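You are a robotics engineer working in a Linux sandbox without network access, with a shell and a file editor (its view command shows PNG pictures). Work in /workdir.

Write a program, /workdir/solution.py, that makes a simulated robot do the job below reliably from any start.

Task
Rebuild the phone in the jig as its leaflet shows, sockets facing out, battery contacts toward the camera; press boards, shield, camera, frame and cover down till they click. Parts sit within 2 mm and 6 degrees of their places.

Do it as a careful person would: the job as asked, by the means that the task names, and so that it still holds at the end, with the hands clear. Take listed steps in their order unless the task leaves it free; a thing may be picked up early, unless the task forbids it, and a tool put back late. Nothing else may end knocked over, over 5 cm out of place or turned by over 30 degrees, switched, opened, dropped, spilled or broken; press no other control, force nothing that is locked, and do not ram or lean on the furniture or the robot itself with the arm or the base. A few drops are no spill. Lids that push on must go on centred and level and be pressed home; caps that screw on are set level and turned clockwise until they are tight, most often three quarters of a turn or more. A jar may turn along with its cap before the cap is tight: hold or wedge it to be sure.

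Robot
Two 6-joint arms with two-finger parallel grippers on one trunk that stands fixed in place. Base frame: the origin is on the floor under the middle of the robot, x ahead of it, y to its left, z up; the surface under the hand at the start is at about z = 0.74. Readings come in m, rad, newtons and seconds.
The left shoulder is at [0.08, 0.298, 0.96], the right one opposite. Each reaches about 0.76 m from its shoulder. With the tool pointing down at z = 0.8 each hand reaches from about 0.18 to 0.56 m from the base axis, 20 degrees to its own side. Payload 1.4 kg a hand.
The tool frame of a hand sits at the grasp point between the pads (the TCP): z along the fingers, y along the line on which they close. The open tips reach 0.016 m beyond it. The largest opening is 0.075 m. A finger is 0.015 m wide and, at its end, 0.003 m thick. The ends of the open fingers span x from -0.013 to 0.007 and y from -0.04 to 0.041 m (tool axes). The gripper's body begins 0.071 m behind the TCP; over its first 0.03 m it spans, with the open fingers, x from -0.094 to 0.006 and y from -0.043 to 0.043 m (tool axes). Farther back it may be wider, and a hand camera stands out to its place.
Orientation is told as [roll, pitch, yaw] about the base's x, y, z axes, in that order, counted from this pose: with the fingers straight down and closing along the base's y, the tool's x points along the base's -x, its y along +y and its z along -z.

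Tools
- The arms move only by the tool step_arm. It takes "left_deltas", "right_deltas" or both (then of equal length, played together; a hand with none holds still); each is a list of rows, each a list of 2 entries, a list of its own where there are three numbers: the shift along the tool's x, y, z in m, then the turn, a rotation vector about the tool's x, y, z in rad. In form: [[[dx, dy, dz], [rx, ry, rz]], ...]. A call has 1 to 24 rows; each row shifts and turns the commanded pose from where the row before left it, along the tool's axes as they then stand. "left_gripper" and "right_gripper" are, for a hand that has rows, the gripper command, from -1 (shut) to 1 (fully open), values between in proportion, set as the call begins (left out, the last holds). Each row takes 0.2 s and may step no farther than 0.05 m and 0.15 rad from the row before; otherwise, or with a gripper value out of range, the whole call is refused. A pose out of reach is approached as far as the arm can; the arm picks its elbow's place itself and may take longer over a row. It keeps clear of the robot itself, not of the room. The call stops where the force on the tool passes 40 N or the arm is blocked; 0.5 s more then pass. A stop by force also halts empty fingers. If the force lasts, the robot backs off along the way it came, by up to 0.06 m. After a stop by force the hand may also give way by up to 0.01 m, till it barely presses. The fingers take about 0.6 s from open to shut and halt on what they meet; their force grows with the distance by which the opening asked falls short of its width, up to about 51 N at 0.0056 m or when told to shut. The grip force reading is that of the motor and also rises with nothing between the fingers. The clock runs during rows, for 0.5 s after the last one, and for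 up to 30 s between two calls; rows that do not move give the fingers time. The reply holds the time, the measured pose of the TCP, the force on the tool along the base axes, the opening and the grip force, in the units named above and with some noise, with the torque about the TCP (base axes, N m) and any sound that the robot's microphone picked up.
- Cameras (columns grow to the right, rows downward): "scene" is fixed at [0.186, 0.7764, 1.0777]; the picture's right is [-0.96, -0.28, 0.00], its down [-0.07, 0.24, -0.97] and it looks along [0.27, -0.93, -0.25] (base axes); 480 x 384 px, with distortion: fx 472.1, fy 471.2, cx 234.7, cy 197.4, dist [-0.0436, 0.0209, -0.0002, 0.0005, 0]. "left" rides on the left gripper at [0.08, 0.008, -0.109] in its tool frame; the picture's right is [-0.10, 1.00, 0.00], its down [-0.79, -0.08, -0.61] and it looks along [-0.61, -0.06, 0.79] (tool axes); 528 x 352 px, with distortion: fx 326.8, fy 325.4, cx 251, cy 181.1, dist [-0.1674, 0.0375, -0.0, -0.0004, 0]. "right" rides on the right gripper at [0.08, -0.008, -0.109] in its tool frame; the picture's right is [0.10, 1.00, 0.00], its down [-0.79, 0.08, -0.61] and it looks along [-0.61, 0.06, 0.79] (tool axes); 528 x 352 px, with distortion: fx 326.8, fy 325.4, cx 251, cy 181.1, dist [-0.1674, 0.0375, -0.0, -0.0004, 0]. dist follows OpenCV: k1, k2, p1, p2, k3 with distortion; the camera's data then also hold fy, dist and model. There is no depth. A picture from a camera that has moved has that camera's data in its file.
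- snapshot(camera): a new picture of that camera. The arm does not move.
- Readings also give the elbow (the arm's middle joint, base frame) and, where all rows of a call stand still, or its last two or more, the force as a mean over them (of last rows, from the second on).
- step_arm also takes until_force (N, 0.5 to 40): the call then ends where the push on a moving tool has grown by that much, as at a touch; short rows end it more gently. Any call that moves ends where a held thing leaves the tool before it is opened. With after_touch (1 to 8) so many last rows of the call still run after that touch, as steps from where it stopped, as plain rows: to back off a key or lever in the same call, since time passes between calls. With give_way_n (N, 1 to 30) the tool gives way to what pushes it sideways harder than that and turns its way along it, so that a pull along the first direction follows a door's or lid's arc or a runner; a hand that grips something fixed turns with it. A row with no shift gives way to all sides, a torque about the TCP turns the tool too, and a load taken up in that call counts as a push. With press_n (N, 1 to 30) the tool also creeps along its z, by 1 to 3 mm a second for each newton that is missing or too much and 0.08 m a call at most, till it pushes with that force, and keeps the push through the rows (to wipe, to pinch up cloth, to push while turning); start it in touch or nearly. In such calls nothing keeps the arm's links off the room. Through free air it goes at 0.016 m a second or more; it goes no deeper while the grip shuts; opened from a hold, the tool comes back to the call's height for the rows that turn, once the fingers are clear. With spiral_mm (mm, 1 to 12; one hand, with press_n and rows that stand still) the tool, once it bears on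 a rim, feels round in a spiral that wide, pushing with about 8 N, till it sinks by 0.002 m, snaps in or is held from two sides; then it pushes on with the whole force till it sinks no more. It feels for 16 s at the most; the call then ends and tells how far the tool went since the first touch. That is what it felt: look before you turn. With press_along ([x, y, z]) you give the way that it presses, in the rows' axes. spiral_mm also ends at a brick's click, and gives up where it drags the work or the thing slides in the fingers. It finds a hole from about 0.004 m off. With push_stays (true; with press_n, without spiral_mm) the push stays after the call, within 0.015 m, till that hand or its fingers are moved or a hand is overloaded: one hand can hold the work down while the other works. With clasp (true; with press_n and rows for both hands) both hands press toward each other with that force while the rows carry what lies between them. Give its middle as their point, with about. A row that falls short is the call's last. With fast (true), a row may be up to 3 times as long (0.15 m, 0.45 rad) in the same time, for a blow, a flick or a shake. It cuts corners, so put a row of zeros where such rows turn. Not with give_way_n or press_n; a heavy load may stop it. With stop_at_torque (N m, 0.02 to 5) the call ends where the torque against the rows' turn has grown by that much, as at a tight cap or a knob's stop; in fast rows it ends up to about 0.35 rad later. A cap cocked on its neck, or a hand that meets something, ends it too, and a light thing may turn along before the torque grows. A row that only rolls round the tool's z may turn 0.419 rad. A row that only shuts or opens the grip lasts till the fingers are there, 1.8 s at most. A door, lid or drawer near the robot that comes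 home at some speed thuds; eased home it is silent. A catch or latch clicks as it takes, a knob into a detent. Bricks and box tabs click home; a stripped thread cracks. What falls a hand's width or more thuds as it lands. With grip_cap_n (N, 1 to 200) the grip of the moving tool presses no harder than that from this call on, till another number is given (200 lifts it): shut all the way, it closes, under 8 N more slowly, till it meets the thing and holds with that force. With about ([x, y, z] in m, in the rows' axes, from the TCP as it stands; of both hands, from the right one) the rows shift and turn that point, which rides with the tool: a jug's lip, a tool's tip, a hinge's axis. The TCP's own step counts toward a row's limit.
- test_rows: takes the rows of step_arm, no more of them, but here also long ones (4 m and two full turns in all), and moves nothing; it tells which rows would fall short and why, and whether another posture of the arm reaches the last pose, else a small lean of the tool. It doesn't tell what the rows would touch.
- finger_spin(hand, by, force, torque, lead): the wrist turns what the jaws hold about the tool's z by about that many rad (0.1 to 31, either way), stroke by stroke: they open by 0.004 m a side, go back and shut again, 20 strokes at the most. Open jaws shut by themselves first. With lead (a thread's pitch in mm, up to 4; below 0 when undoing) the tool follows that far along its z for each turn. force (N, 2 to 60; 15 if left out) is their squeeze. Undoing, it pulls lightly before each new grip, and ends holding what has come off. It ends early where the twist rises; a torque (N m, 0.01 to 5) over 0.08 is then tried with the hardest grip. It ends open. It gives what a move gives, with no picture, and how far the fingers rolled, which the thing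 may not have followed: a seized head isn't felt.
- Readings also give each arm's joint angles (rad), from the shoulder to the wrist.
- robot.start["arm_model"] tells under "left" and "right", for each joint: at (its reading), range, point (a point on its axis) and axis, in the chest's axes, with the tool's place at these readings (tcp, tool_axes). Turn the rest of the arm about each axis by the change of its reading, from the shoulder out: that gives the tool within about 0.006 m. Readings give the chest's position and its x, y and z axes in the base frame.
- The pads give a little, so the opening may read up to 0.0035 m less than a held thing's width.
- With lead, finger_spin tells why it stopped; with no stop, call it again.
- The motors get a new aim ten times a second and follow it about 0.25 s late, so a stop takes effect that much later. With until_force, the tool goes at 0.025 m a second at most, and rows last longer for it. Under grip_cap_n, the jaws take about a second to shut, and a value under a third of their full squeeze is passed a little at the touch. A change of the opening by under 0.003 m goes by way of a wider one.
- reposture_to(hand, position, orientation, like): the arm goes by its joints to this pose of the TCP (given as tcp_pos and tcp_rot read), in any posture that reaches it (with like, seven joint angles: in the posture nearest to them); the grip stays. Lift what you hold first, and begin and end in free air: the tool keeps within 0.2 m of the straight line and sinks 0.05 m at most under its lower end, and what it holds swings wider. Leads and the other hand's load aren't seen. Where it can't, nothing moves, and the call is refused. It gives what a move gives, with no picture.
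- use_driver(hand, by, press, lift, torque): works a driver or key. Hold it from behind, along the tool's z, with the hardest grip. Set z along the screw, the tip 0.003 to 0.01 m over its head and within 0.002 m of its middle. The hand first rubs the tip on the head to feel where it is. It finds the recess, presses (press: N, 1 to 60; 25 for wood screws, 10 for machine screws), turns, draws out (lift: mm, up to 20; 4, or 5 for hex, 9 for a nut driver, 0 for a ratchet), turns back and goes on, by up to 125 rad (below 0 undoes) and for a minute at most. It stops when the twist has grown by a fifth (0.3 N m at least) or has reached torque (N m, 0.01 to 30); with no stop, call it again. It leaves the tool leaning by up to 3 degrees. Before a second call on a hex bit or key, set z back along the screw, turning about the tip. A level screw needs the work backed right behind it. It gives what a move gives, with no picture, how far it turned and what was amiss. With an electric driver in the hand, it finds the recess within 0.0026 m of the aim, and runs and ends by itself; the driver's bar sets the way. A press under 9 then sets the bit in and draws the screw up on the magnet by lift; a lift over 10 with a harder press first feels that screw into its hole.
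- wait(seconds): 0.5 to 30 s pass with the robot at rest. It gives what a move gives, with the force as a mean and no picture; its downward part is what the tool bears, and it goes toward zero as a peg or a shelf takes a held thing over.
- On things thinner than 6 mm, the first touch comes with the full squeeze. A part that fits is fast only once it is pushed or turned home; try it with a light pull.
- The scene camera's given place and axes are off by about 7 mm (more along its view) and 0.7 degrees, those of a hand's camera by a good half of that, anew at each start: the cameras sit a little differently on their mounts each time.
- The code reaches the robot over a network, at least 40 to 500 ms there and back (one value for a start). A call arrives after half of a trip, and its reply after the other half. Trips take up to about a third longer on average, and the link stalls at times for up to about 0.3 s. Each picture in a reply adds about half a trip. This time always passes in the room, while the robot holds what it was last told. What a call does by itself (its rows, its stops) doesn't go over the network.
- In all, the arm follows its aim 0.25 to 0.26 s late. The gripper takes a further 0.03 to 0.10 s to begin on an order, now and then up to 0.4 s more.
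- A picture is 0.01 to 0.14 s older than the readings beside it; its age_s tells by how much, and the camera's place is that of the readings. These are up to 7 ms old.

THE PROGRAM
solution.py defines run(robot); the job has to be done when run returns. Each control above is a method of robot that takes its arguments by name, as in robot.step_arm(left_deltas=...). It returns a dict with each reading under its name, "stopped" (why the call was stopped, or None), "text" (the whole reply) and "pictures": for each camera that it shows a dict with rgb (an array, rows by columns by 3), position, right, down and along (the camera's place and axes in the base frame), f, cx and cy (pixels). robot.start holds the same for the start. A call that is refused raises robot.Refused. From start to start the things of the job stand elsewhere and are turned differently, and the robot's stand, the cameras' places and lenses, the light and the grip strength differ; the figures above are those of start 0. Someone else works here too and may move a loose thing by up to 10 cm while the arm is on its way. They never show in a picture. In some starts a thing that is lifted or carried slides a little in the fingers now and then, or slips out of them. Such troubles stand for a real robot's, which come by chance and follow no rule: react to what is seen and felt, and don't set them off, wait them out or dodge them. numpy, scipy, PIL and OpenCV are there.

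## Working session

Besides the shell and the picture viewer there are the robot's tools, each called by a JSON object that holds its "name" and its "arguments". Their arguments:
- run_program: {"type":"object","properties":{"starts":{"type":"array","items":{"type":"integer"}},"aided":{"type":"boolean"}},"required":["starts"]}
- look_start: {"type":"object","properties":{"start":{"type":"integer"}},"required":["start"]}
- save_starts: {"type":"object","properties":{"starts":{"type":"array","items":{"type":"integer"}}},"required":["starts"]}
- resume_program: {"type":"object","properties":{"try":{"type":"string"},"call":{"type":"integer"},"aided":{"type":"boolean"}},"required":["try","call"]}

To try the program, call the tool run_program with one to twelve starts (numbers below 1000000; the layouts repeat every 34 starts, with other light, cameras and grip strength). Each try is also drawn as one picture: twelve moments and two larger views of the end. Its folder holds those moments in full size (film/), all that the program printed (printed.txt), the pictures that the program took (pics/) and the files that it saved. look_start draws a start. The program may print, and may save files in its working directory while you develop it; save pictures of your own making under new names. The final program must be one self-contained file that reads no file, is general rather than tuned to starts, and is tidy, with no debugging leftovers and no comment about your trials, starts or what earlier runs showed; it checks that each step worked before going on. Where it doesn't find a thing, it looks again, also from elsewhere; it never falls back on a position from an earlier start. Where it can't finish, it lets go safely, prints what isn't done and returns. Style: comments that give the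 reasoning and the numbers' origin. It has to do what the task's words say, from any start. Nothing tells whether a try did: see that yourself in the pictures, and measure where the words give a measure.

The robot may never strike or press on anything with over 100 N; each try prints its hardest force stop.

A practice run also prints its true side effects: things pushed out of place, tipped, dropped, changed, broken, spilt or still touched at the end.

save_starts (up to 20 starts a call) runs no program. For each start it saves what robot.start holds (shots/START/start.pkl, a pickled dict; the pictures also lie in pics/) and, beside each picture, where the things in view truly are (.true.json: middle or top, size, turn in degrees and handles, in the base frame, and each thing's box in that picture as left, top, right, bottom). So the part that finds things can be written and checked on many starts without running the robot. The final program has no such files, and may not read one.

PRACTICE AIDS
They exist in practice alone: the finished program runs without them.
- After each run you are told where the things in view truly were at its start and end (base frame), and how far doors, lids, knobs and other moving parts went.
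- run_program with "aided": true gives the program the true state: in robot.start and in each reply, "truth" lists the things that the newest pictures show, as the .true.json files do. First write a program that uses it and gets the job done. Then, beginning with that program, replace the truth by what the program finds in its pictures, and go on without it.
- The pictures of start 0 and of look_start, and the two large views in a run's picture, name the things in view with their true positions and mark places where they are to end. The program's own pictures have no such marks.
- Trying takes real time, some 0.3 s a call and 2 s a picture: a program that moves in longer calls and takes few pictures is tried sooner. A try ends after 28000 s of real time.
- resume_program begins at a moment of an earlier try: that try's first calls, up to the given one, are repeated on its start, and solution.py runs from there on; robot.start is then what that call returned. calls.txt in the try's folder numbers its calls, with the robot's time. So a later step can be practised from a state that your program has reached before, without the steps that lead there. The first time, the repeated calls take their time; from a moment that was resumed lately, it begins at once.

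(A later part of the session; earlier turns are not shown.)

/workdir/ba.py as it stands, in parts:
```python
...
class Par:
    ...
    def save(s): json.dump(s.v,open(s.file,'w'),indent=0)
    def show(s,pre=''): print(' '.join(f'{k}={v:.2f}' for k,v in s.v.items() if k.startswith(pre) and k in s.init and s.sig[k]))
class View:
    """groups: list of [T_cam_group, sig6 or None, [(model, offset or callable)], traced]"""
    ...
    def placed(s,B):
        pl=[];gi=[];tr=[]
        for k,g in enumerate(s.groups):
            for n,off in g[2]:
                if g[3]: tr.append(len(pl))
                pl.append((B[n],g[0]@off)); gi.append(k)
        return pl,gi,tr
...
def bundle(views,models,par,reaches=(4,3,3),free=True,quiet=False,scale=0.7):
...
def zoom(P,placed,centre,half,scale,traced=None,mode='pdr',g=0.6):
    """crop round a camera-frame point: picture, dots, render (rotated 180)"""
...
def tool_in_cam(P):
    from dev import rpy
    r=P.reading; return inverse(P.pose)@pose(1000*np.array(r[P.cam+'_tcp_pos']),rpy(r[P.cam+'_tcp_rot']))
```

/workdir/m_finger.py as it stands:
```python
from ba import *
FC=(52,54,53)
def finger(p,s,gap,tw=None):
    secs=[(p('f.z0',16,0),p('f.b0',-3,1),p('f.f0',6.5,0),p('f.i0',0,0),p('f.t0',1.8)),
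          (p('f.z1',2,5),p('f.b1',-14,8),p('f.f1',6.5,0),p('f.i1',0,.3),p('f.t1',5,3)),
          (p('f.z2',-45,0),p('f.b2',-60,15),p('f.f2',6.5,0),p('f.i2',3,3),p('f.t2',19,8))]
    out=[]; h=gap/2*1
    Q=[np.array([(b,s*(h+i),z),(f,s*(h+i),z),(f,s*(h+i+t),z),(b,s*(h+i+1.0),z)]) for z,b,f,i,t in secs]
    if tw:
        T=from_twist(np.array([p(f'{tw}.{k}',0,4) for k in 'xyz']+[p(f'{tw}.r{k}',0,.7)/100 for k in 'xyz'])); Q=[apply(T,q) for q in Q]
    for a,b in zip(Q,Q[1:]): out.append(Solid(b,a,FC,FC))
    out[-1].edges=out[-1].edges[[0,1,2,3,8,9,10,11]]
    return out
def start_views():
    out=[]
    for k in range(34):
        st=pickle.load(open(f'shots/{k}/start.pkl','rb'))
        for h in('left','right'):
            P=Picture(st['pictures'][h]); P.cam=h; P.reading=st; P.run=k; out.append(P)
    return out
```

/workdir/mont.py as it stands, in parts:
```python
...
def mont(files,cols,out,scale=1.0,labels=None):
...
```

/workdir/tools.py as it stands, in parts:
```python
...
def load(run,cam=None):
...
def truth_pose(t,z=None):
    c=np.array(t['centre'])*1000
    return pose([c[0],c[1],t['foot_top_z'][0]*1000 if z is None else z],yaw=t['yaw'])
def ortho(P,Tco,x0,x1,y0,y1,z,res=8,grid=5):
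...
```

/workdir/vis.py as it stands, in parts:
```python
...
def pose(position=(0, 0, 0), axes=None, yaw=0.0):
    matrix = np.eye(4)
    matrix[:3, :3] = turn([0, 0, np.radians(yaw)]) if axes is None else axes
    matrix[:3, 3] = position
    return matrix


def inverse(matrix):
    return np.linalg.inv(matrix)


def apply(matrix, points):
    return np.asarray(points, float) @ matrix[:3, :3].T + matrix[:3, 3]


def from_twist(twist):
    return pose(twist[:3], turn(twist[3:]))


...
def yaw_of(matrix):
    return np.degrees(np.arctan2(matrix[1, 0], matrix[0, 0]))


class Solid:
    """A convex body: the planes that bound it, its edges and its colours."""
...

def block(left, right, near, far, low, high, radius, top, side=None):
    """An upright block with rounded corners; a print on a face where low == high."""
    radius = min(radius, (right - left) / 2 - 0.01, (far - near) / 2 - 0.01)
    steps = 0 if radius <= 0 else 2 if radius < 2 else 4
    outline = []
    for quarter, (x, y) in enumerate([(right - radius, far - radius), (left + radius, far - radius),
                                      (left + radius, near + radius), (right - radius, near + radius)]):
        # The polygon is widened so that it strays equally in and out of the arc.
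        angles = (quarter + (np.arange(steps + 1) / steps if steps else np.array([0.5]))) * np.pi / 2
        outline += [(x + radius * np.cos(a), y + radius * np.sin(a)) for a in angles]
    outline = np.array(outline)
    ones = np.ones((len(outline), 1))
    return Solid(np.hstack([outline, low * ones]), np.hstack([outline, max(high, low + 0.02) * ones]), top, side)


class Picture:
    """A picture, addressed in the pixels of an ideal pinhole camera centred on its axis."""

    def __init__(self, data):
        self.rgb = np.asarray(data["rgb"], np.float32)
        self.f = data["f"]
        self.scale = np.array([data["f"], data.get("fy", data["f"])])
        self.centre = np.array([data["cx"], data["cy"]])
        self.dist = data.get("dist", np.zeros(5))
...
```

View /workdir/v/a.png

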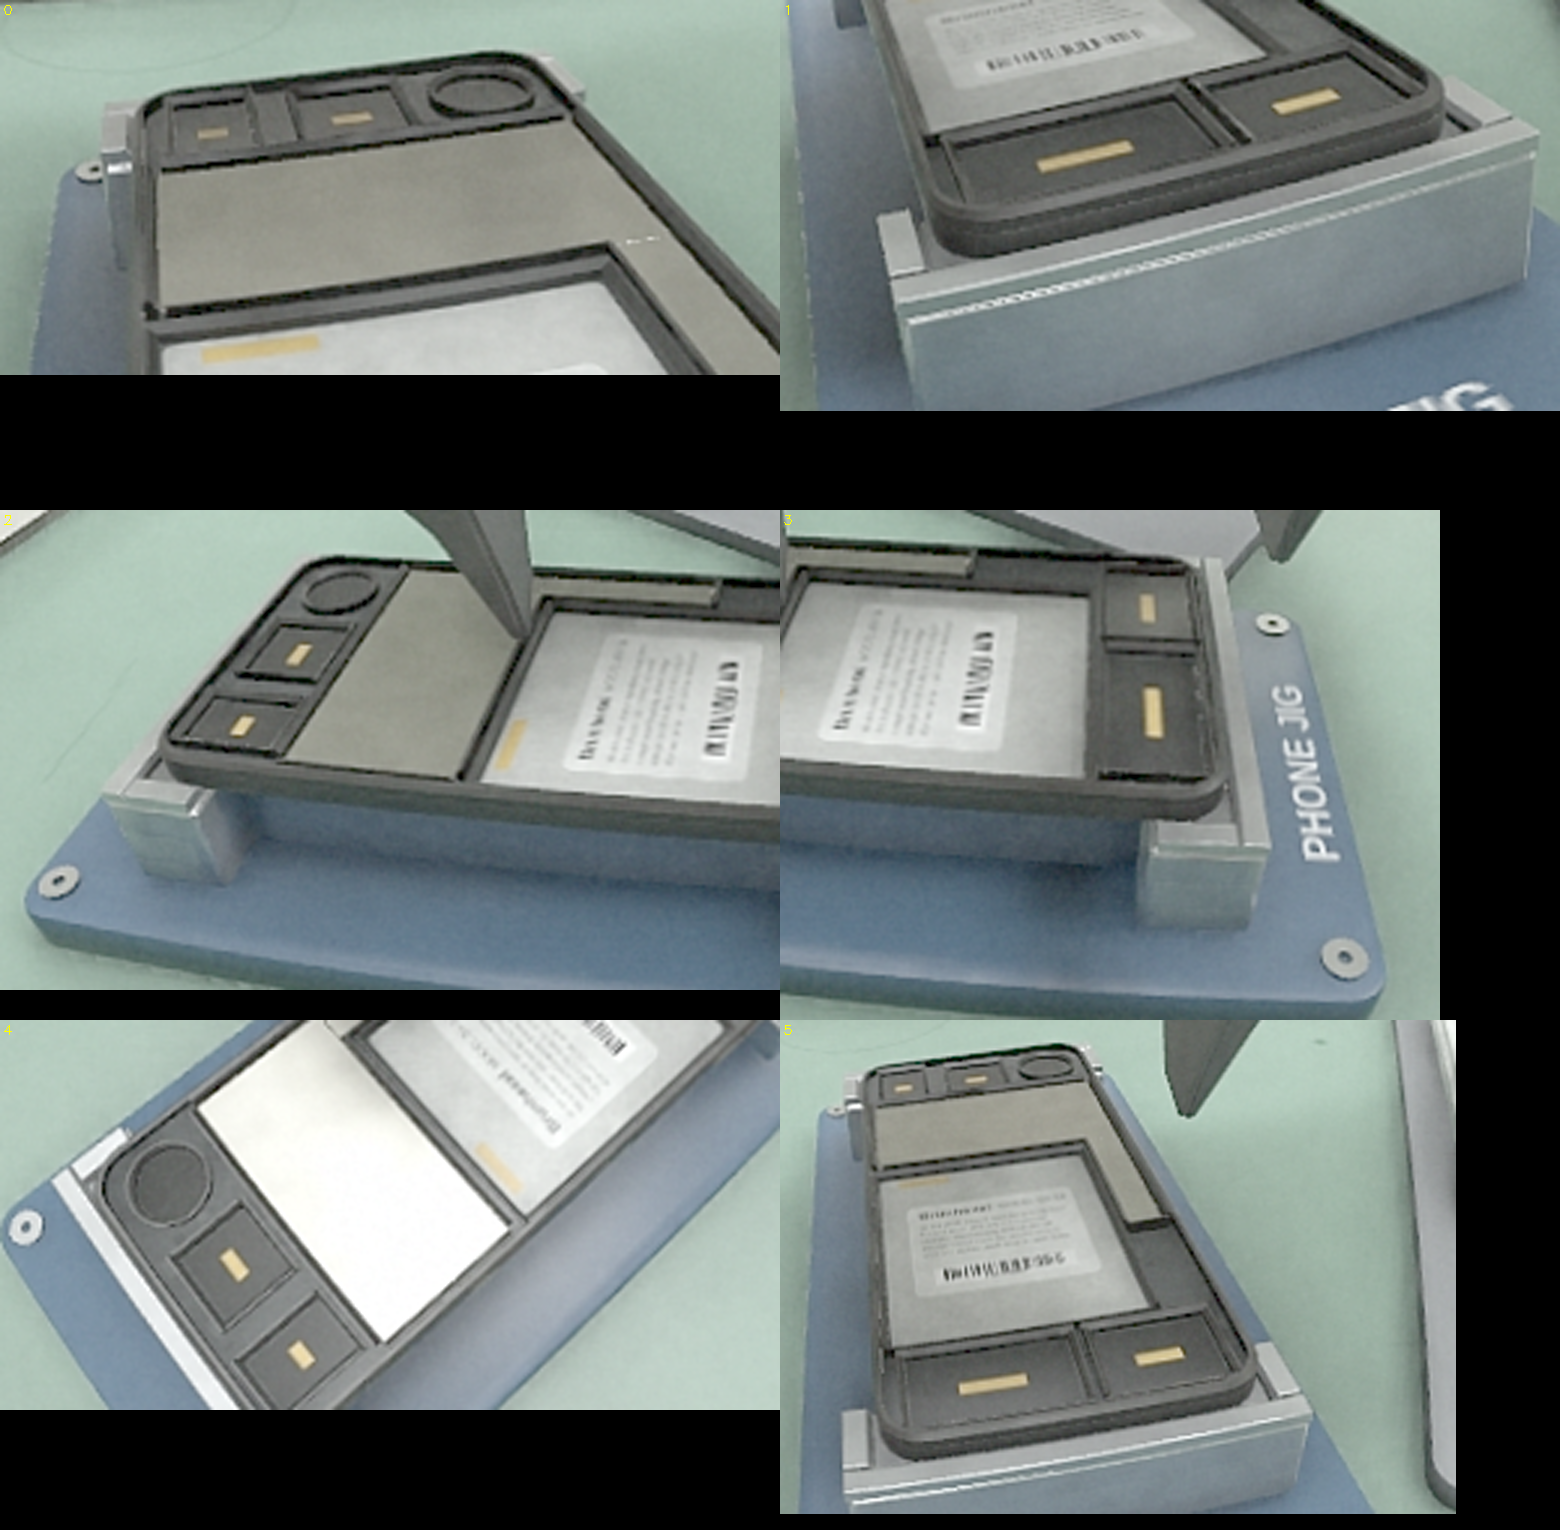

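```bash
cd /workdir; python - <<'E'
s=open('vis.py').read()
a=s.index('def block('); b=s.index('class Picture')
s=s[:a]+'''def outline(left, right, near, far, radius, steps):
    """The corners of a rectangle whose own corners are rounded in so many steps."""
    radius = min(radius, (right - left) / 2 - 0.01, (far - near) / 2 - 0.01)
    centres = [(right - radius, far - radius), (left + radius, far - radius),
               (left + radius, near + radius), (right - radius, near + radius)]
    angles = np.linspace(0, np.pi / 2, steps + 1)
    return np.array([(x + radius * np.cos(a), y + radius * np.sin(a))
                     for quarter, (x, y) in enumerate(centres) for a in angles + quarter * np.pi / 2])


def prism(corners, low, high, top, side=None):
    ones = np.ones((len(corners), 1))
    return Solid(np.hstack([corners, low * ones]), np.hstack([corners, max(high, low + 0.02) * ones]), top, side)


def block(left, right, near, far, low, high, radius, top, side=None):
    """An upright block with rounded corners; a print on a face where low == high."""
    steps = 0 if radius <= 0 else 2 if radius < 2 else 4
    return prism(outline(left, right, near, far, radius, steps), low, high, top, side)


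def wall(left, right, near, far, low, high, radius, width, top, side=None):
    """A wall of that width just inside a rounded rectangle."""
    steps = 0 if radius <= 0 else 3
    outer = outline(left, right, near, far, radius, steps)
    inner = outline(left + width, right - width, near + width, far - width, max(radius - width, 0.1 * steps), steps)
    return [prism(np.array([outer[i - 1], outer[i], inner[i], inner[i - 1]]), low, high, top, side)
            for i in range(len(outer)) if np.linalg.norm(outer[i] - outer[i - 1]) > 0.1]


'''+s[b:]
open('vis.py','w').write(s)
E
cat > m_all.py <<'E'
from m_finger import *
BLACK=(40,40,38); BSIDE=(20,20,19); GOLD=(165,125,65); STEEL=(120,125,125); SSIDE=(80,92,95); BLUE=(50,72,105)
def rect(p,n,l,r,a,b,s=1): return [p(n+'.l',l,s),p(n+'.r',r,s),p(n+'.n',a,s),p(n+'.f',b,s)]
def sym(p,n,w,h,s=1,x=0,y=0):
    w=p(n+'.w',w,s); h=p(n+'.h',h,s); return [x-w,x+w,y-h,y+h]
def mark(r,z,c,rad=0): return block(*r,z,z,rad,c)
def chassis(p):
    zf=p('c.zf',3,1); zr=p('c.zr',6,1); zb=p('c.zb',4.5); R=p('c.R',7.5); zw=p('c.zw',4.5)
    o=[-27.5,27.5,-57.5,57.5]
    S=[block(*o,0,zf,R,BLACK,(30,30,28))]+wall(*o,zf,zr,R,p('c.rim',1.8,.5),BLACK,(30,30,28))
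    a=rect(p,'c.bed',-25.2,25,10.3,36.2); l=p('c.arm.l',18.6); n=p('c.arm.n',-18.9)
    S+=[block(*a,zf,zb,0,(85,85,72),BSIDE),block(l,a[1],n,a[2],zf,zb,0,(85,85,72),BSIDE)]
    S+=[mark(rect(p,'c.lab',-24.9,15.7,-39.1,7.3),zf+.02,(135,137,135))]
    for k,r in enumerate([(-20.2,-16.2,45.4,47.8),(-2.8,2.2,45.1,47.5),(-15.5,-5.5,-49.4,-47.2),(10.2,17.2,-49.4,-47.2)]):
        S+=[mark(rect(p,f'c.g{k}',*r),zf+p('c.zg',0.1,.2),GOLD)]
    return S
def jig(p):
    z0=p('j.z0',-24,0); z1=p('j.z1',-16,3); zl=p('j.zl',2)
    S=[block(*sym(p,'j.pl',42.5,80,3),z0,z1,p('j.R',6,2),BLUE,(32,50,70))]
    x=p('j.sx',37,2);y=p('j.sy',74,2);r=p('j.sr',3)
    S+=[mark([i*x-r,i*x+r,j*y-r,j*y+r],z1+p('j.sz',.4),(130,132,130),9) for i in(-1,1) for j in(-1,1)]
    w=p('j.bw',33,2); n=p('j.bn',50,3); f=p('j.bf',63,2); lw=p('j.lw',3); ln=p('j.ln',50,3)
    S+=[block(-22,22,-n,n,z1,0,0,(55,72,95),(50,68,92))]
    for s in(-1,1):
        S+=[block(-w,w,*sorted([s*n,s*f]),z1,0,0,(95,98,98),SSIDE),block(-w,w,*sorted([s*(f-lw),s*f]),0,zl,0,STEEL,SSIDE)]
        S+=[block(*sorted([i*w,i*(w-lw)]),*sorted([s*ln,s*(f-lw)]),0,zl,0,STEEL,SSIDE) for i in(-1,1)]
    return S
def fing(p,s):
    q=lambda n,*a: p.v[n] if n in p.v else a[0]
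    S=finger(q,s,0)
    return S+[Solid([(x,s*y,-80) for x,y in[(-90,3),(6.5,3),(6.5,26),(-90,26)]],[(x,s*y,-45) for x,y in[(-62,3),(6.5,3),(6.5,23),(-62,5)]],FC,FC)]
M={'chassis':chassis,'jig':jig,'fp':lambda p:fing(p,1),'fm':lambda p:fing(p,-1)}
_cal={}
def fgroup(P,par,traced=False):
    key=(P.run,P.cam); g=P.reading[P.cam+'_finger_gap']*500
    if g<0.1: g=-1
    if key not in _cal:
        st=pickle.load(open(f'runs/{P.run}/log.pkl','rb'))[0][2]
        Q=Picture(st['pictures'][P.cam]); Q.cam=P.cam; Q.reading=st
        v=View(Q,[[tool_in_cam(Q),(4,4,4,.005,.005,.005),[('open',np.eye(4))],True]])
        bundle([v],{'open':lambda p: finger(p,1,75)+finger(p,-1,75)},par,(16,12,8,4,3),free=False,quiet=True)
        _cal[key]=v.groups[0][0]
    return [_cal[key].copy(),None,[('fp',pose([0,g,0])),('fm',pose([0,-g,0]))],traced]
E
cat > t11.py <<'E'
from m_all import *
par=Par('par.json')
J=pickle.load(open('jigviews.pkl','rb')); I=np.eye(4)
V=[View(P,[[T.copy(),(20,20,20,.1,.1,.1),[('chassis',I),('jig',I)],True],fgroup(P,par)]) for P,T in J]
bundle(V,M,par,(10,8,6),free=False)
print(np.round([v.q for v in V],2))
G=[v for i,v in enumerate(V) if i not in(0,1,6,8,15)]
B=bundle(G,M,par,(8,8,6,5,4,3,3)); par.show('c.'); par.show('j.'); par.save()
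bundle(V,M,par,(14,10,8,6,3),free=False)
print(np.round([v.q for v in V],2))
pickle.dump(V,open('jigV.pkl','wb'))
mont([zoom(v.P,v.placed(B)[0],v.groups[0][0][:3,3],(130,90),1.5,traced=[0,1],mode='d') for v in V],4,'v/a.png')
E
time python t11.py
```

```text
R 10 q 0.315 rms 0.410
R 8 q 0.338 rms 0.390
R 6 q 0.347 rms 0.385
[0.36 0.4  0.36 0.29 0.35 0.33 0.33 0.32 0.34 0.31 0.35 0.36 0.29 0.48
 0.31 0.32 0.37 0.34 0.37]
R 8 q 0.545 rms 0.270
R 8 q 0.572 rms 0.264
R 6 q 0.588 rms 0.259
R 5 q 0.578 rms 0.261
R 4 q 0.593 rms 0.254
R 3 q 0.587 rms 0.252
R 3 q 0.596 rms 0.250
c.zf=3.38 c.zr=4.16 c.zb=4.16 c.R=6.95 c.zw=4.50 c.rim=2.83 c.bed.l=-24.21 c.bed.r=24.67 c.bed.n=11.00 c.bed.f=35.79 c.arm.l=18.67 c.arm.n=-17.95 c.lab.l=-24.24 c.lab.r=15.72 c.lab.n=-38.42 c.lab.f=7.44 c.g0.l=-19.20 c.g0.r=-15.46 c.g0.n=45.28 c.g0.f=47.40 c.zg=-0.37 c.g1.l=-2.26 c.g1.r=2.62 c.g1.n=44.88 c.g1.f=46.94 c.g2.l=-15.13 c.g2.r=-5.45 c.g2.n=-49.02 c.g2.f=-47.00 c.g3.l=10.72 c.g3.r=17.60 c.g3.n=-49.01 c.g3.f=-46.99
j.z1=-16.84 j.zl=1.24 j.pl.w=41.75 j.pl.h=79.63 j.R=5.62 j.sx=36.02 j.sy=73.90 j.sr=3.03 j.sz=1.56 j.bw=31.94 j.bn=48.35 j.bf=61.90 j.lw=3.23 j.ln=47.94
R 14 q 0.557 rms 0.267
R 10 q 0.559 rms 0.263
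R 8 q 0.566 rms 0.260
R 6 q 0.567 rms 0.259
R 3 q 0.570 rms 0.255
[0.52 0.33 0.63 0.36 0.6  0.62 0.6  0.57 0.62 0.57 0.59 0.58 0.54 0.62
 0.66 0.56 0.57 0.58 0.71]
real	0m16.361s
user	0m28.502s
sys	0m0.248s
```

View /workdir/v/a.png

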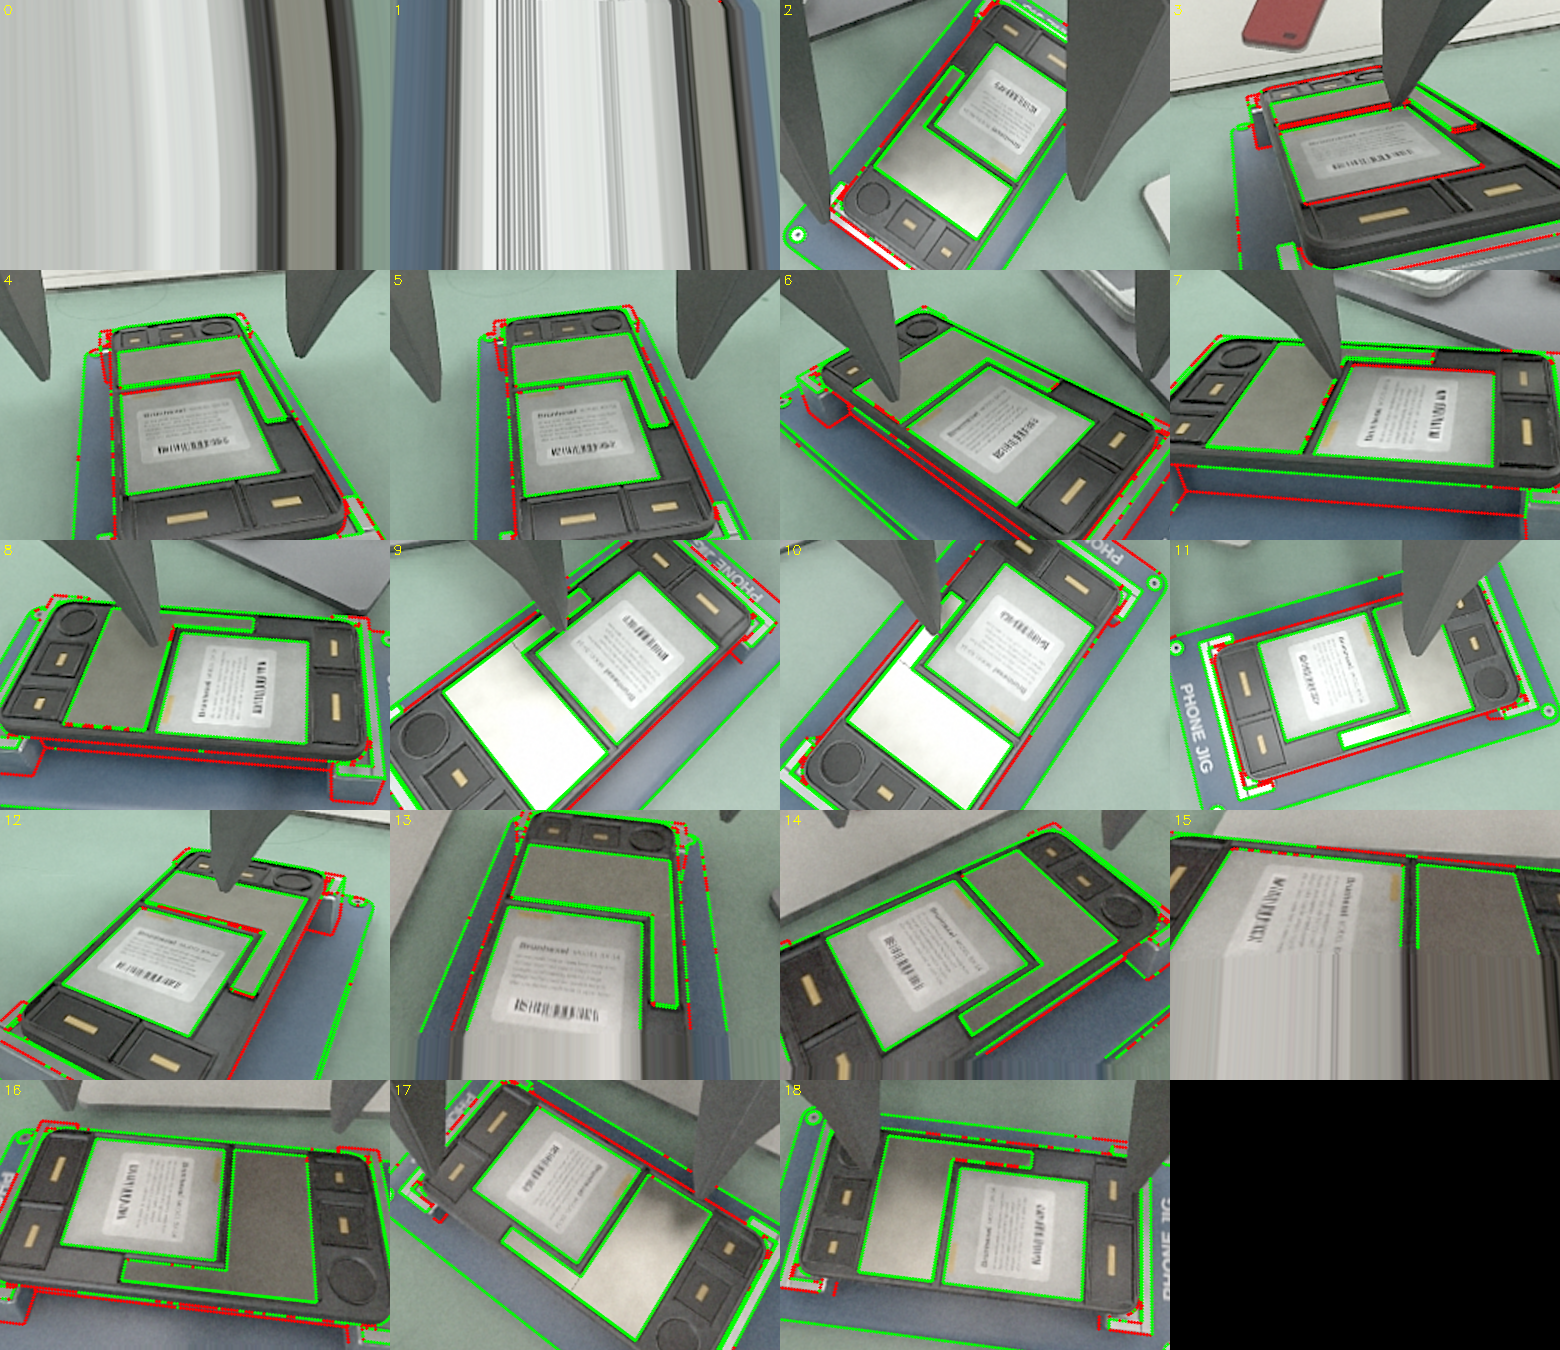

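```bash
cd /workdir; cat > t12.py <<'E'
from m_all import *
V=pickle.load(open('jigV.pkl','rb'))
def o(i,y0,y1,z=4.5):
    v=V[i]; im=ortho(v.P,v.groups[0][0],-34,34,y0,y1,z,res=11,grid=5)
    print(i,np.round(inverse(v.groups[0][0])[:3,3]))
    return im
mont([o(9,32,64),o(10,32,64),o(9,-64,-32),o(11,-64,-32),o(9,-25,14),o(17,-25,14)],2,'v/a.png')
E
python t12.py
```

```text
9 [-49.  23. 161.]
10 [-12.   5. 178.]
9 [-49.  23. 161.]
11 [ 11. -39. 200.]
9 [-49.  23. 161.]
17 [ 32.  27. 173.]
```

View /workdir/v/a.png

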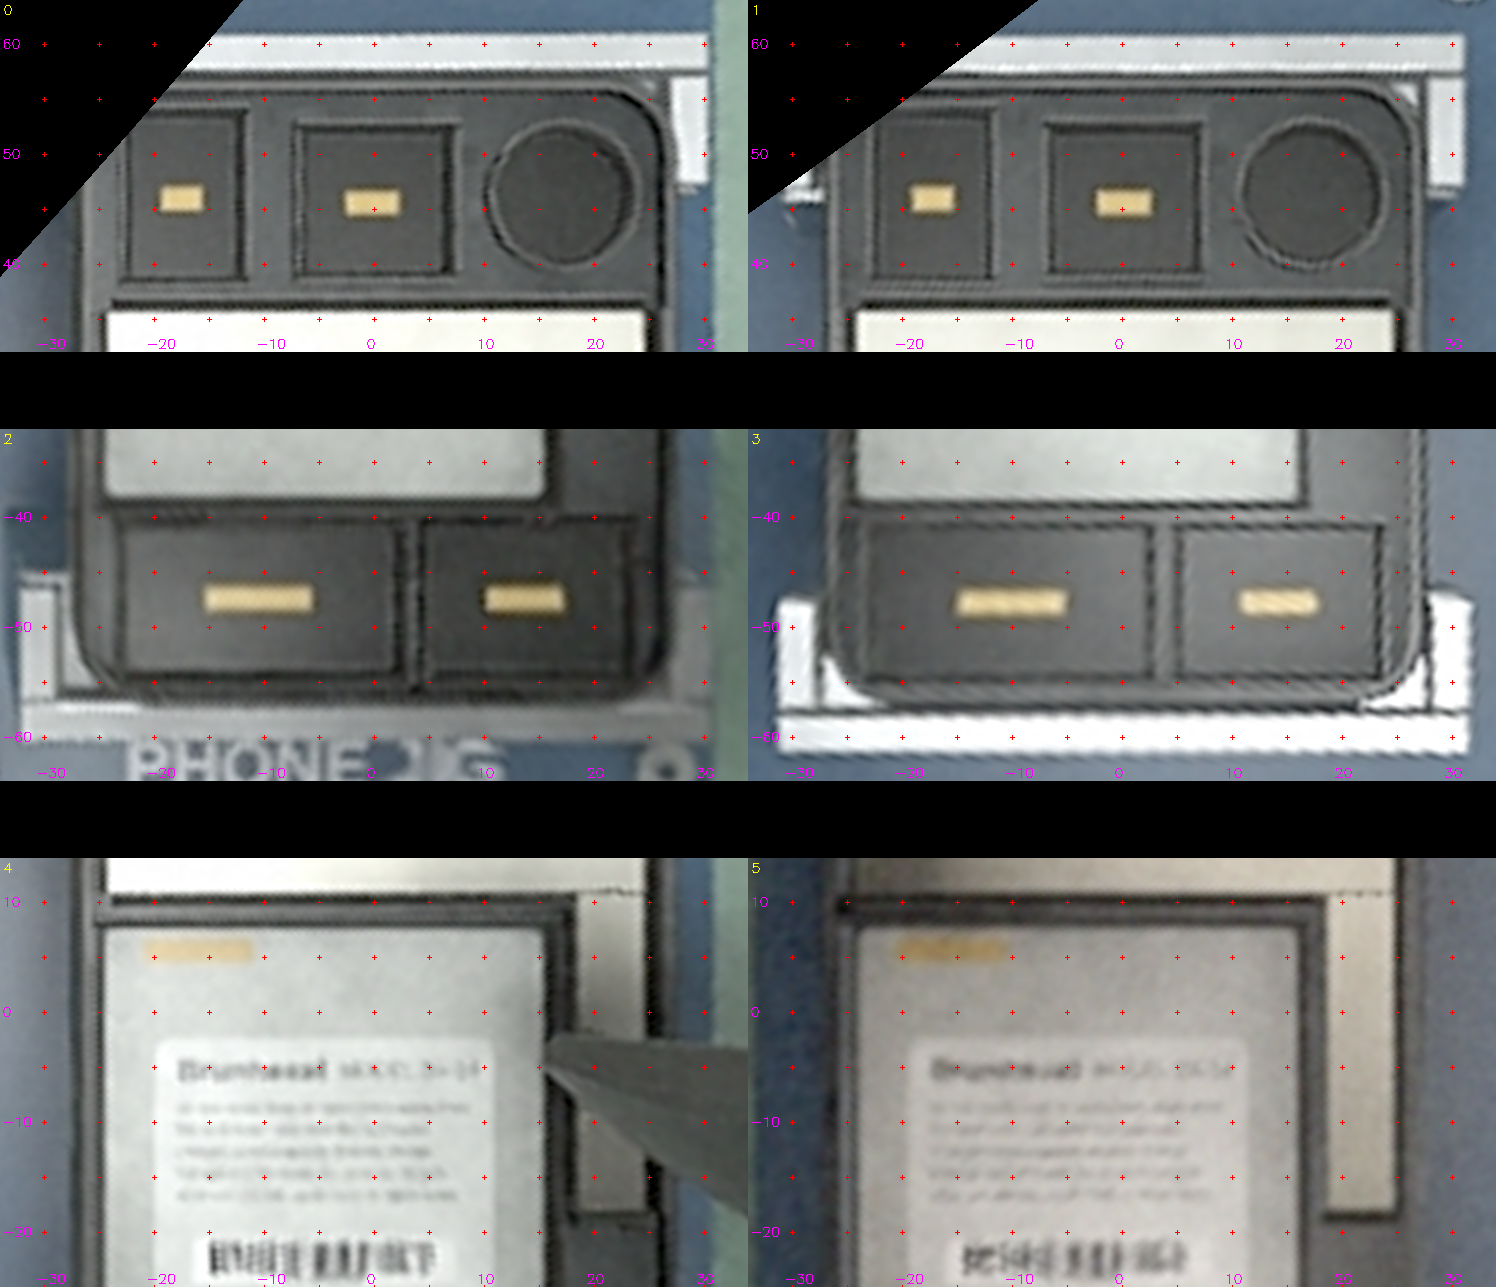

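```bash
cd /workdir; python - <<'E'
s=open('m_all.py').read()
a=s.index('def chassis'); b=s.index('def jig')
s=s[:a]+'''def chassis(p):
    zf=p('c.zf',3,.5); zr=p('c.zr',4.8,.5); zb=p('c.zb',4.2); R=p('c.R',7); zw=p('c.zw',4.5,.5); FL=(36,36,35); TP=(48,48,46); SD=(20,20,19)
    o=[-27.5,27.5,-57.5,57.5]
    S=[block(*o,0,zf,R,FL,(33,33,31))]+wall(*o,zf,zr,R,p('c.rim',1.6,.5),TP,SD)
    a=sym(p,'c.bed',24.5,12.5,1,p('c.bed.x',0),p('c.bed.y',23.5)); l=p('c.arm.l',18.6); n=p('c.arm.n',-18)
    S+=[block(*a,zf,zb,0,(85,85,72),SD),block(l,a[1],n,a[2],zf,zb,0,(85,85,72),SD)]
    S+=[mark(sym(p,'c.lab',20,23,1,p('c.lab.x',-4.3),p('c.lab.y',-15.5)),zf+.02,(135,137,135))]
    S+=[mark(rect(p,'c.lab2',-20,11,-27.5,-2.3),zf+.06,(160,162,160),1.5)]
    g=p('c.gap',0.5,.3); t=p('c.t',.9,.3); gh=p('c.gh',1)
    for k,(x,y,w,h) in enumerate([(-17.4,46.3,4.5,7),(0,46,6,6),(-10.3,-48,12,6),(14.1,-48,8.5,6),(17.3,46.5,5.5,5.5)]):
        x=p(f'c.p{k}.x',x); y=p(f'c.p{k}.y',y); e=g+t
        if k<4: gw=p(f'c.p{k}.g',w*.4); S+=[mark([x-gw,x+gw,y-gh,y+gh],zf+.1,GOLD)]
        S+=wall(x-w-e,x+w+e,y-h-e,y+h+e,zf,zw,0 if k<4 else 9,t,TP,SD)
    zl=p('c.zl',5.5,.5); g=p('c.gap2',.5,.3); e=g+t
    S+=[block(a[0],a[1],a[3]+g,a[3]+e,zf,zl,0,TP,SD),block(a[0],l-g,a[2]-e,a[2]-g,zf,zl,0,TP,SD),block(l-e,l-g,n,a[2]-e,zf,zl,0,TP,SD),block(l-g,a[1],n-e,n-g,zf,zl,0,TP,SD)]
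    return S
'''+s[b:]
s=s.replace("zl=p('j.zl',2)","zl=p('j.zl',1.3); zt=p('j.zt',0,.5)").replace("z1,0,0,(95,98,98)","z1,zt,0,(95,98,98)").replace("0,zl,0,STEEL","zt,zl,0,STEEL").replace("z0=p('j.z0',-24,0)","z0=p('j.z0',-24,1)").replace("S+=[block(-22,22,-n,n,z1,0,0,(55,72,95),(50,68,92))]","S+=[block(-22,22,-n,n,z1,0,0,BLUE,BLUE)]")
open('m_all.py','w').write(s)
import json
v=json.load(open('par.json')); json.dump({k:x for k,x in v.items() if not k.startswith('c.')},open('par.json','w'))
E
cat > t13.py <<'E'
from m_all import *
par=Par('par.json'); V=pickle.load(open('jigV.pkl','rb')); I=np.eye(4)
bundle(V,M,par,(6,4),free=False)
G=[v for i,v in enumerate(V) if i not in(1,3)]
bundle(G,M,par,(3,3,3))
for i in(1,3):
    best=None
    for dz in(-10,0,10):
      for ry in (-.04,0,.04):
        v=View(V[i].P,[[V[i].groups[0][0]@from_twist([0,0,0,ry,0,0])@pose([0,dz,0])]+V[i].groups[0][1:],V[i].groups[1]])
        bundle([v],M,par,(14,10,6,3),free=False,quiet=True)
        if best is None or v.q>best.q: best=v
    V[i]=best
B=bundle(V,M,par,(3,3,2.5,2.5,2.5),scale=.5); par.show('c.'); par.show('j.'); par.save()
print(np.round([v.q for v in V],2))
pickle.dump(V,open('jigV2.pkl','wb'))
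mont([zoom(V[i].P,V[i].placed(B)[0],apply(V[i].groups[0][0],c),(88,50),3,traced=[0,1]) for i,c in[(0,(0,35,4)),(3,(0,-45,4)),(7,(-10,40,4)),(16,(0,40,4))]],1,'v/a.png')
E
time python t13.py
```

```text
R 6 q 0.438 rms 0.319
R 4 q 0.437 rms 0.323
R 3 q 0.485 rms 0.292
R 3 q 0.499 rms 0.283
R 3 q 0.502 rms 0.280
R 3 q 0.420 rms 0.232
R 3 q 0.435 rms 0.221
R 2.5 q 0.439 rms 0.218
R 2.5 q 0.434 rms 0.220
R 2.5 q 0.432 rms 0.221
c.zf=3.09 c.zr=4.34 c.zb=4.03 c.R=6.68 c.zw=3.94 c.rim=0.51 c.bed.x=0.15 c.bed.y=23.47 c.bed.w=24.46 c.bed.h=12.50 c.arm.l=18.59 c.arm.n=-18.06 c.lab.x=-4.31 c.lab.y=-15.52 c.lab.w=20.03 c.lab.h=23.03 c.lab2.l=-19.88 c.lab2.r=11.22 c.lab2.n=-27.58 c.lab2.f=-2.48 c.gap=0.74 c.t=0.15 c.gh=1.02 c.p0.x=-17.45 c.p0.y=46.37 c.p0.g=1.88 c.p1.x=0.13 c.p1.y=45.90 c.p1.g=2.45 c.p2.x=-10.38 c.p2.y=-48.02 c.p2.g=4.86 c.p3.x=14.27 c.p3.y=-48.01 c.p3.g=3.44 c.p4.x=17.20 c.p4.y=46.45 c.zl=4.78 c.gap2=0.21
j.z0=-24.10 j.z1=-16.86 j.zl=1.12 j.pl.w=41.79 j.pl.h=79.73 j.R=5.64 j.sx=36.06 j.sy=73.98 j.sr=3.02 j.sz=1.56 j.bw=31.93 j.bn=48.49 j.bf=61.96 j.lw=3.11 j.ln=48.03 j.zt=0.62
[0.28 0.22 0.45 0.32 0.49 0.47 0.53 0.5  0.54 0.35 0.39 0.42 0.46 0.48
 0.52 0.48 0.48 0.37 0.45]
real	0m23.673s
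user	0m39.793s
sys	0m0.383s
```

View /workdir/v/a.png

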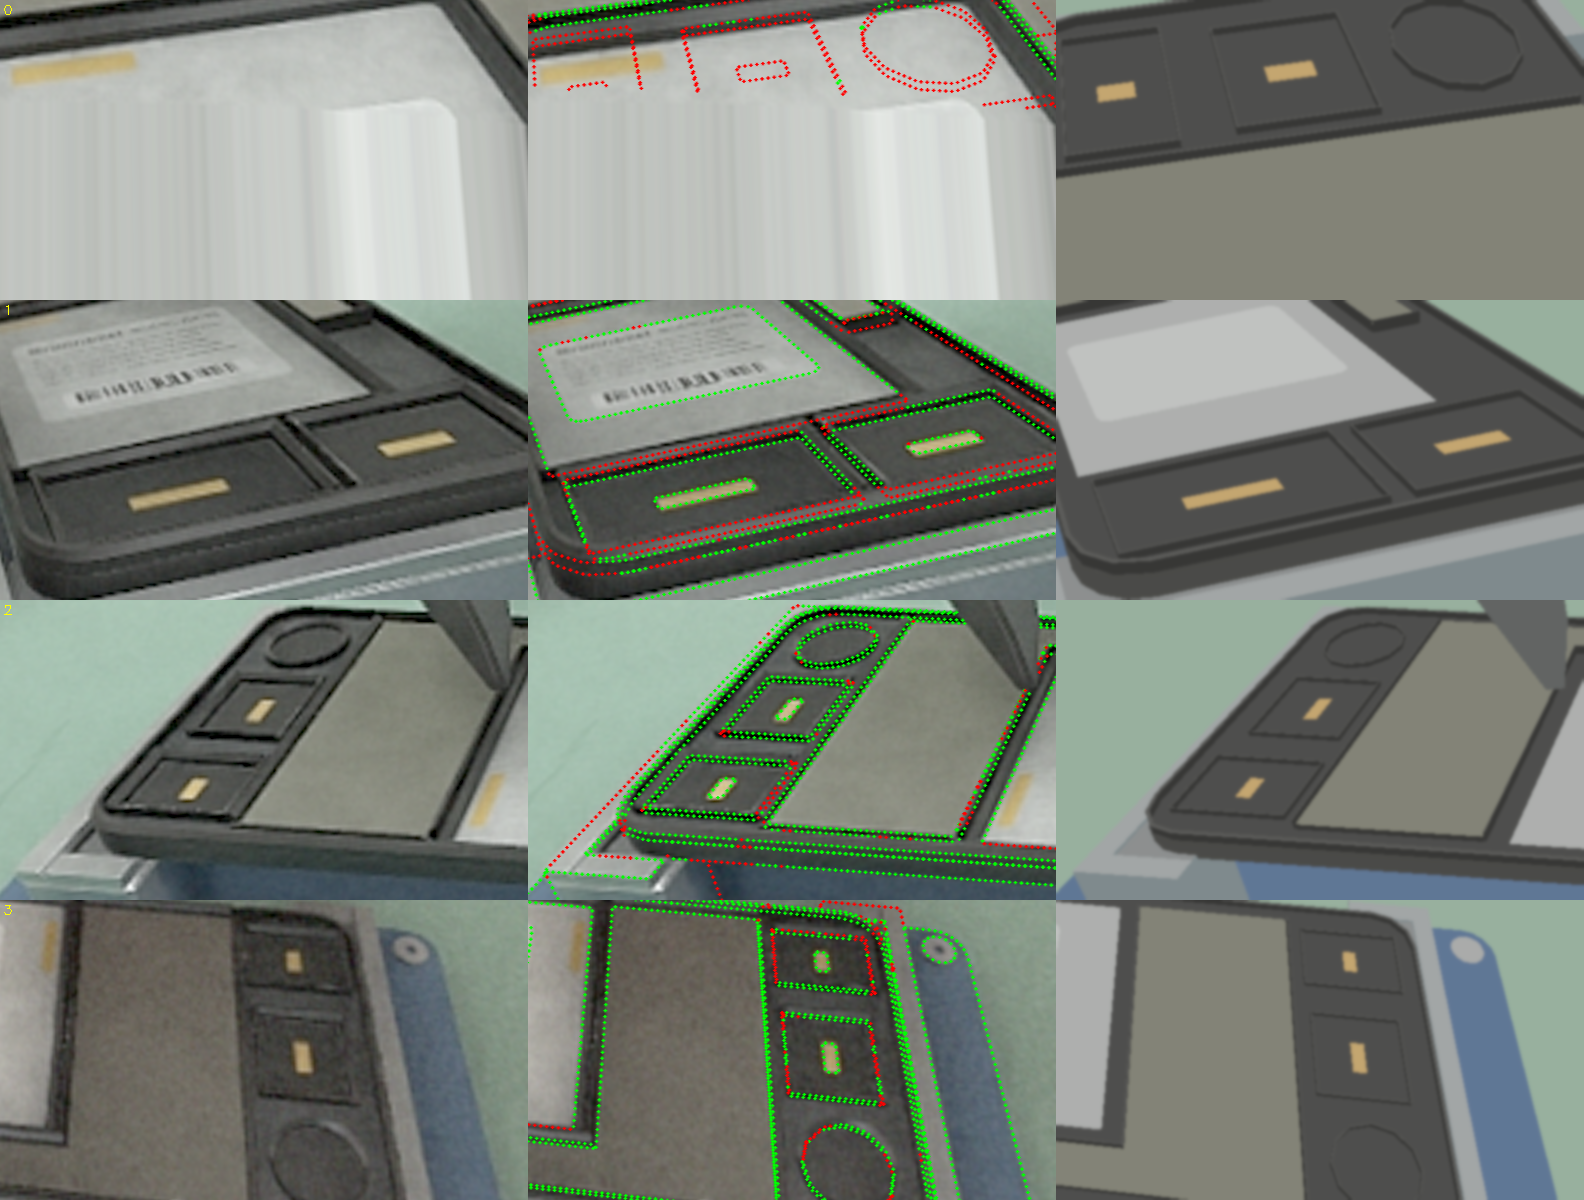

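```bash
cd /workdir; cat > t14.py <<'E'
from m_all import *
Ps=load('006_start0')[7:]
mont([cv2.rotate(gam(P.rgb,0.8),cv2.ROTATE_180)[100:,60:460] for P in Ps],4,'v/a.png')
st=Ps[0].truth
for k in range(34):
    T={t['name']:t for f in glob.glob(f'shots/{k}/pics/*.true.json') for t in json.load(open(f))['things']}
    for bn in ['white parts board','grey parts board']:
      if bn in T:
        Tb=truth_pose(T[bn],740)
        for n,t in T.items():
            Tr=inverse(Tb)@truth_pose(t)
            if n!=bn and abs(Tr[0,3])<85 and abs(Tr[1,3])<100: globals().setdefault('A',{}).setdefault((bn,n),[]).append([*Tr[:3,3],yaw_of(Tr),t['centre'][2]*1000-740])
for k,a in A.items(): print(k,len(a),np.round(np.mean(a,0),2),np.round(np.std(a,0),2))
E
python t14.py
```

```text
('white parts board', 'blue earphone socket') 30 [-55.98 -13.95  14.    -0.    16.  ] [0.39 0.45 0.   0.   0.  ]
('white parts board', 'round gold buzzer motor') 30 [ 39.96 -14.08  14.    -0.    16.  ] [0.34 0.46 0.   0.   0.  ]
('white parts board', 'black ringer speaker') 30 [ 22.03 -60.06  14.    -0.    16.  ] [0.4  0.45 0.   0.   0.  ]
('white parts board', 'teal logic board') 30 [-45.95  39.57  14.    -0.    16.  ] [0.38 0.46 0.   0.   0.  ]
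('white parts board', 'silver shield cover') 30 [34.03 55.87 12.   -0.   13.  ] [0.37 0.49 0.   0.   0.  ]
('white parts board', 'square camera module') 30 [ -8.01 -14.06  14.    -0.    18.  ] [0.43 0.42 0.   0.   0.  ]
('white parts board', 'green port board') 30 [-42.03 -59.96  14.    -0.    16.  ] [0.51 0.42 0.   0.   0.  ]
('grey parts board', 'slim black battery') 30 [-2.000e-02 -7.587e+01  1.400e+01  9.000e+01  1.700e+01] [0.51 0.37 0.   0.   0.  ]
('grey parts board', 'white middle frame') 30 [-46.04  27.1   11.    -0.    15.  ] [0.42 0.44 0.   0.   0.  ]
('grey parts board', 'red back cover') 30 [45.94 25.08 12.   -0.   15.  ] [0.44 0.45 0.   0.   0.  ]
```

View /workdir/v/a.png

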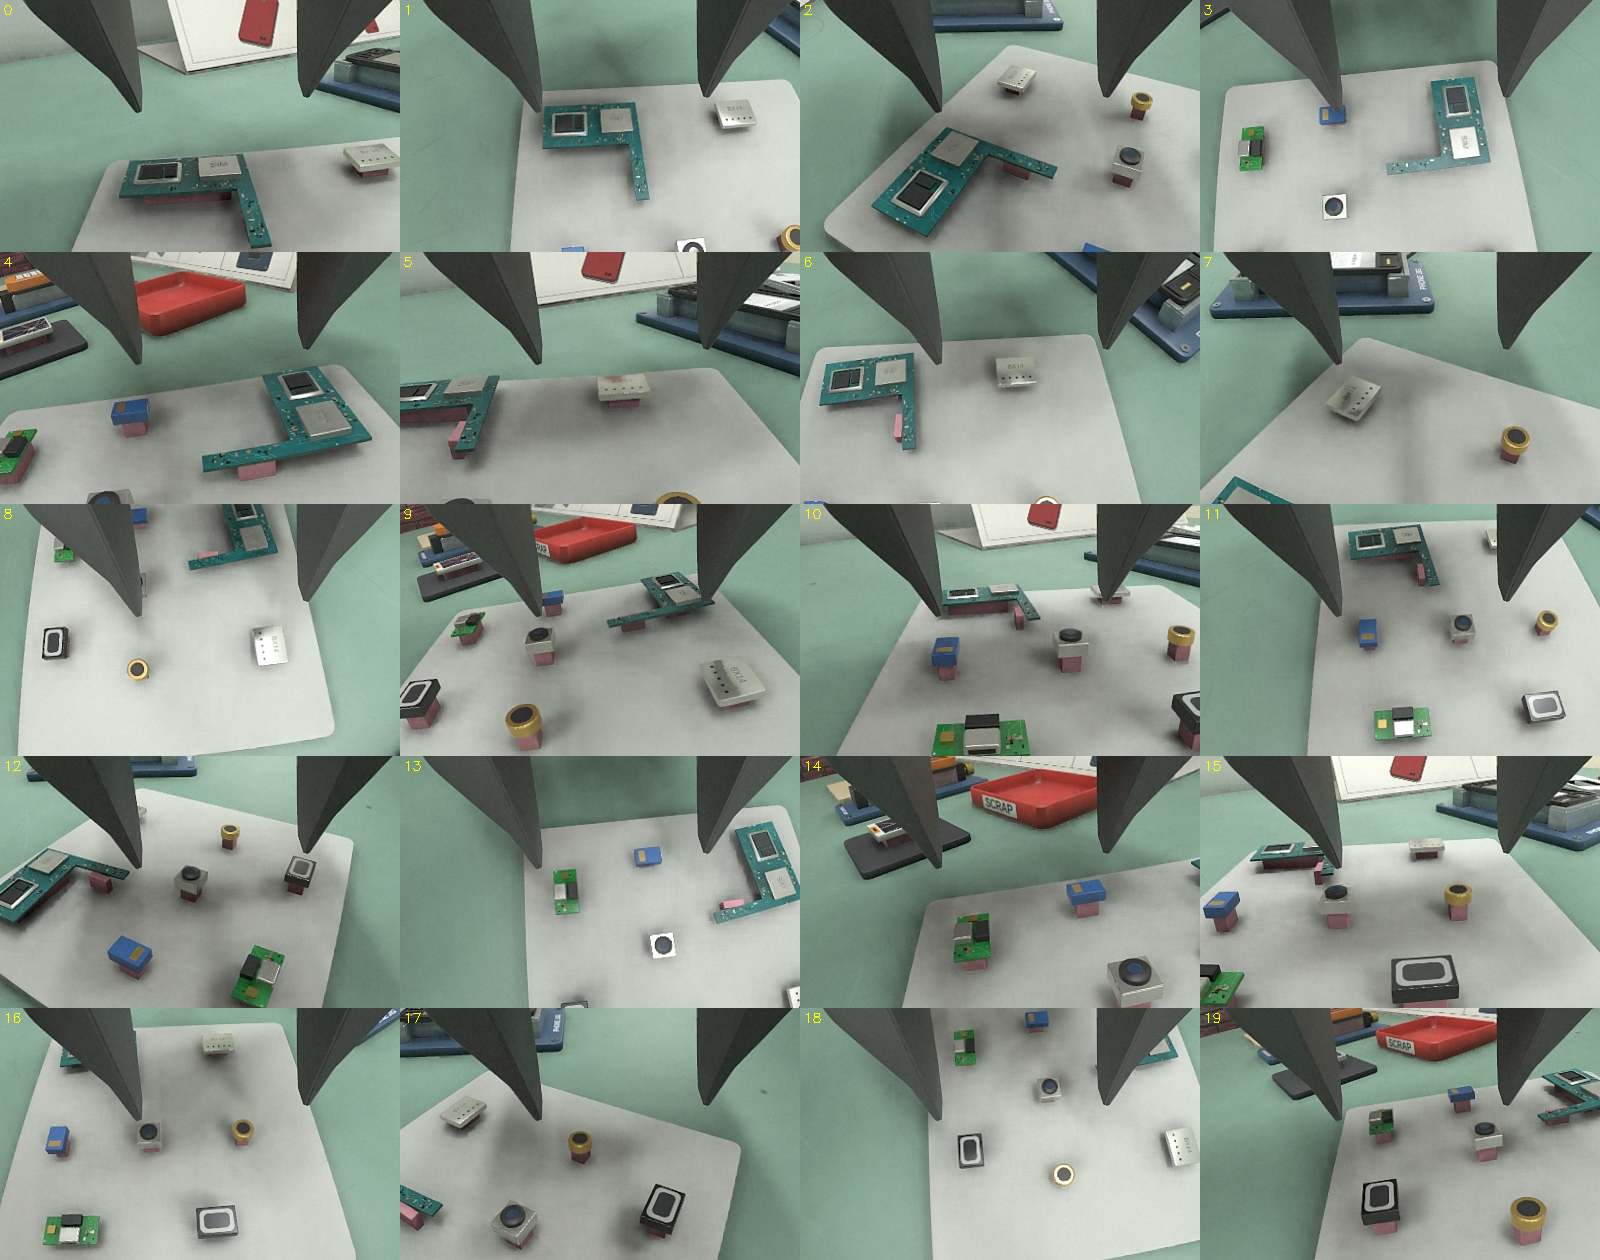

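```bash
cd /workdir; cat > t15.py <<'E'
from m_all import *
Ps=load('006_start0')[7:]
def c(i,x,y,w=80,h=64,s=4):
    x=x%400+60; y=y%252+100
    im=cv2.rotate(gam(Ps[i].rgb,0.7),cv2.ROTATE_180); im=cv2.copyMakeBorder(im,100,100,100,100,0)
    return cv2.resize(im[100+y-h//2:100+y+h//2,100+x-w//2:100+x+w//2],None,fx=s,fy=s,interpolation=cv2.INTER_CUBIC)
L=[c(10,982,730,106,85,3),c(12,260,976),c(14,972,940),c(13,566,890),c(11,1402,722),
   c(15,1424,975),c(17,662,1205),c(11,1542,706),c(9,524,722),c(8,137,669),
   c(14,1135,978),c(10,1070,645),c(13,662,944),c(17,515,1222),c(9,733,680),
   c(5,624,388),c(6,1016,372),c(4,131,413),c(12,130,955),c(10,945,655)]
mont(L,5,'v/a.png')
mont([c(0,195,200,180,120,4),c(4,1890,420,180,120,4),c(2,965,182,190,120,4),c(3,1440,128,180,120,4)],2,'v/b.png')
E
python t15.py
```

```text
(no output)
```

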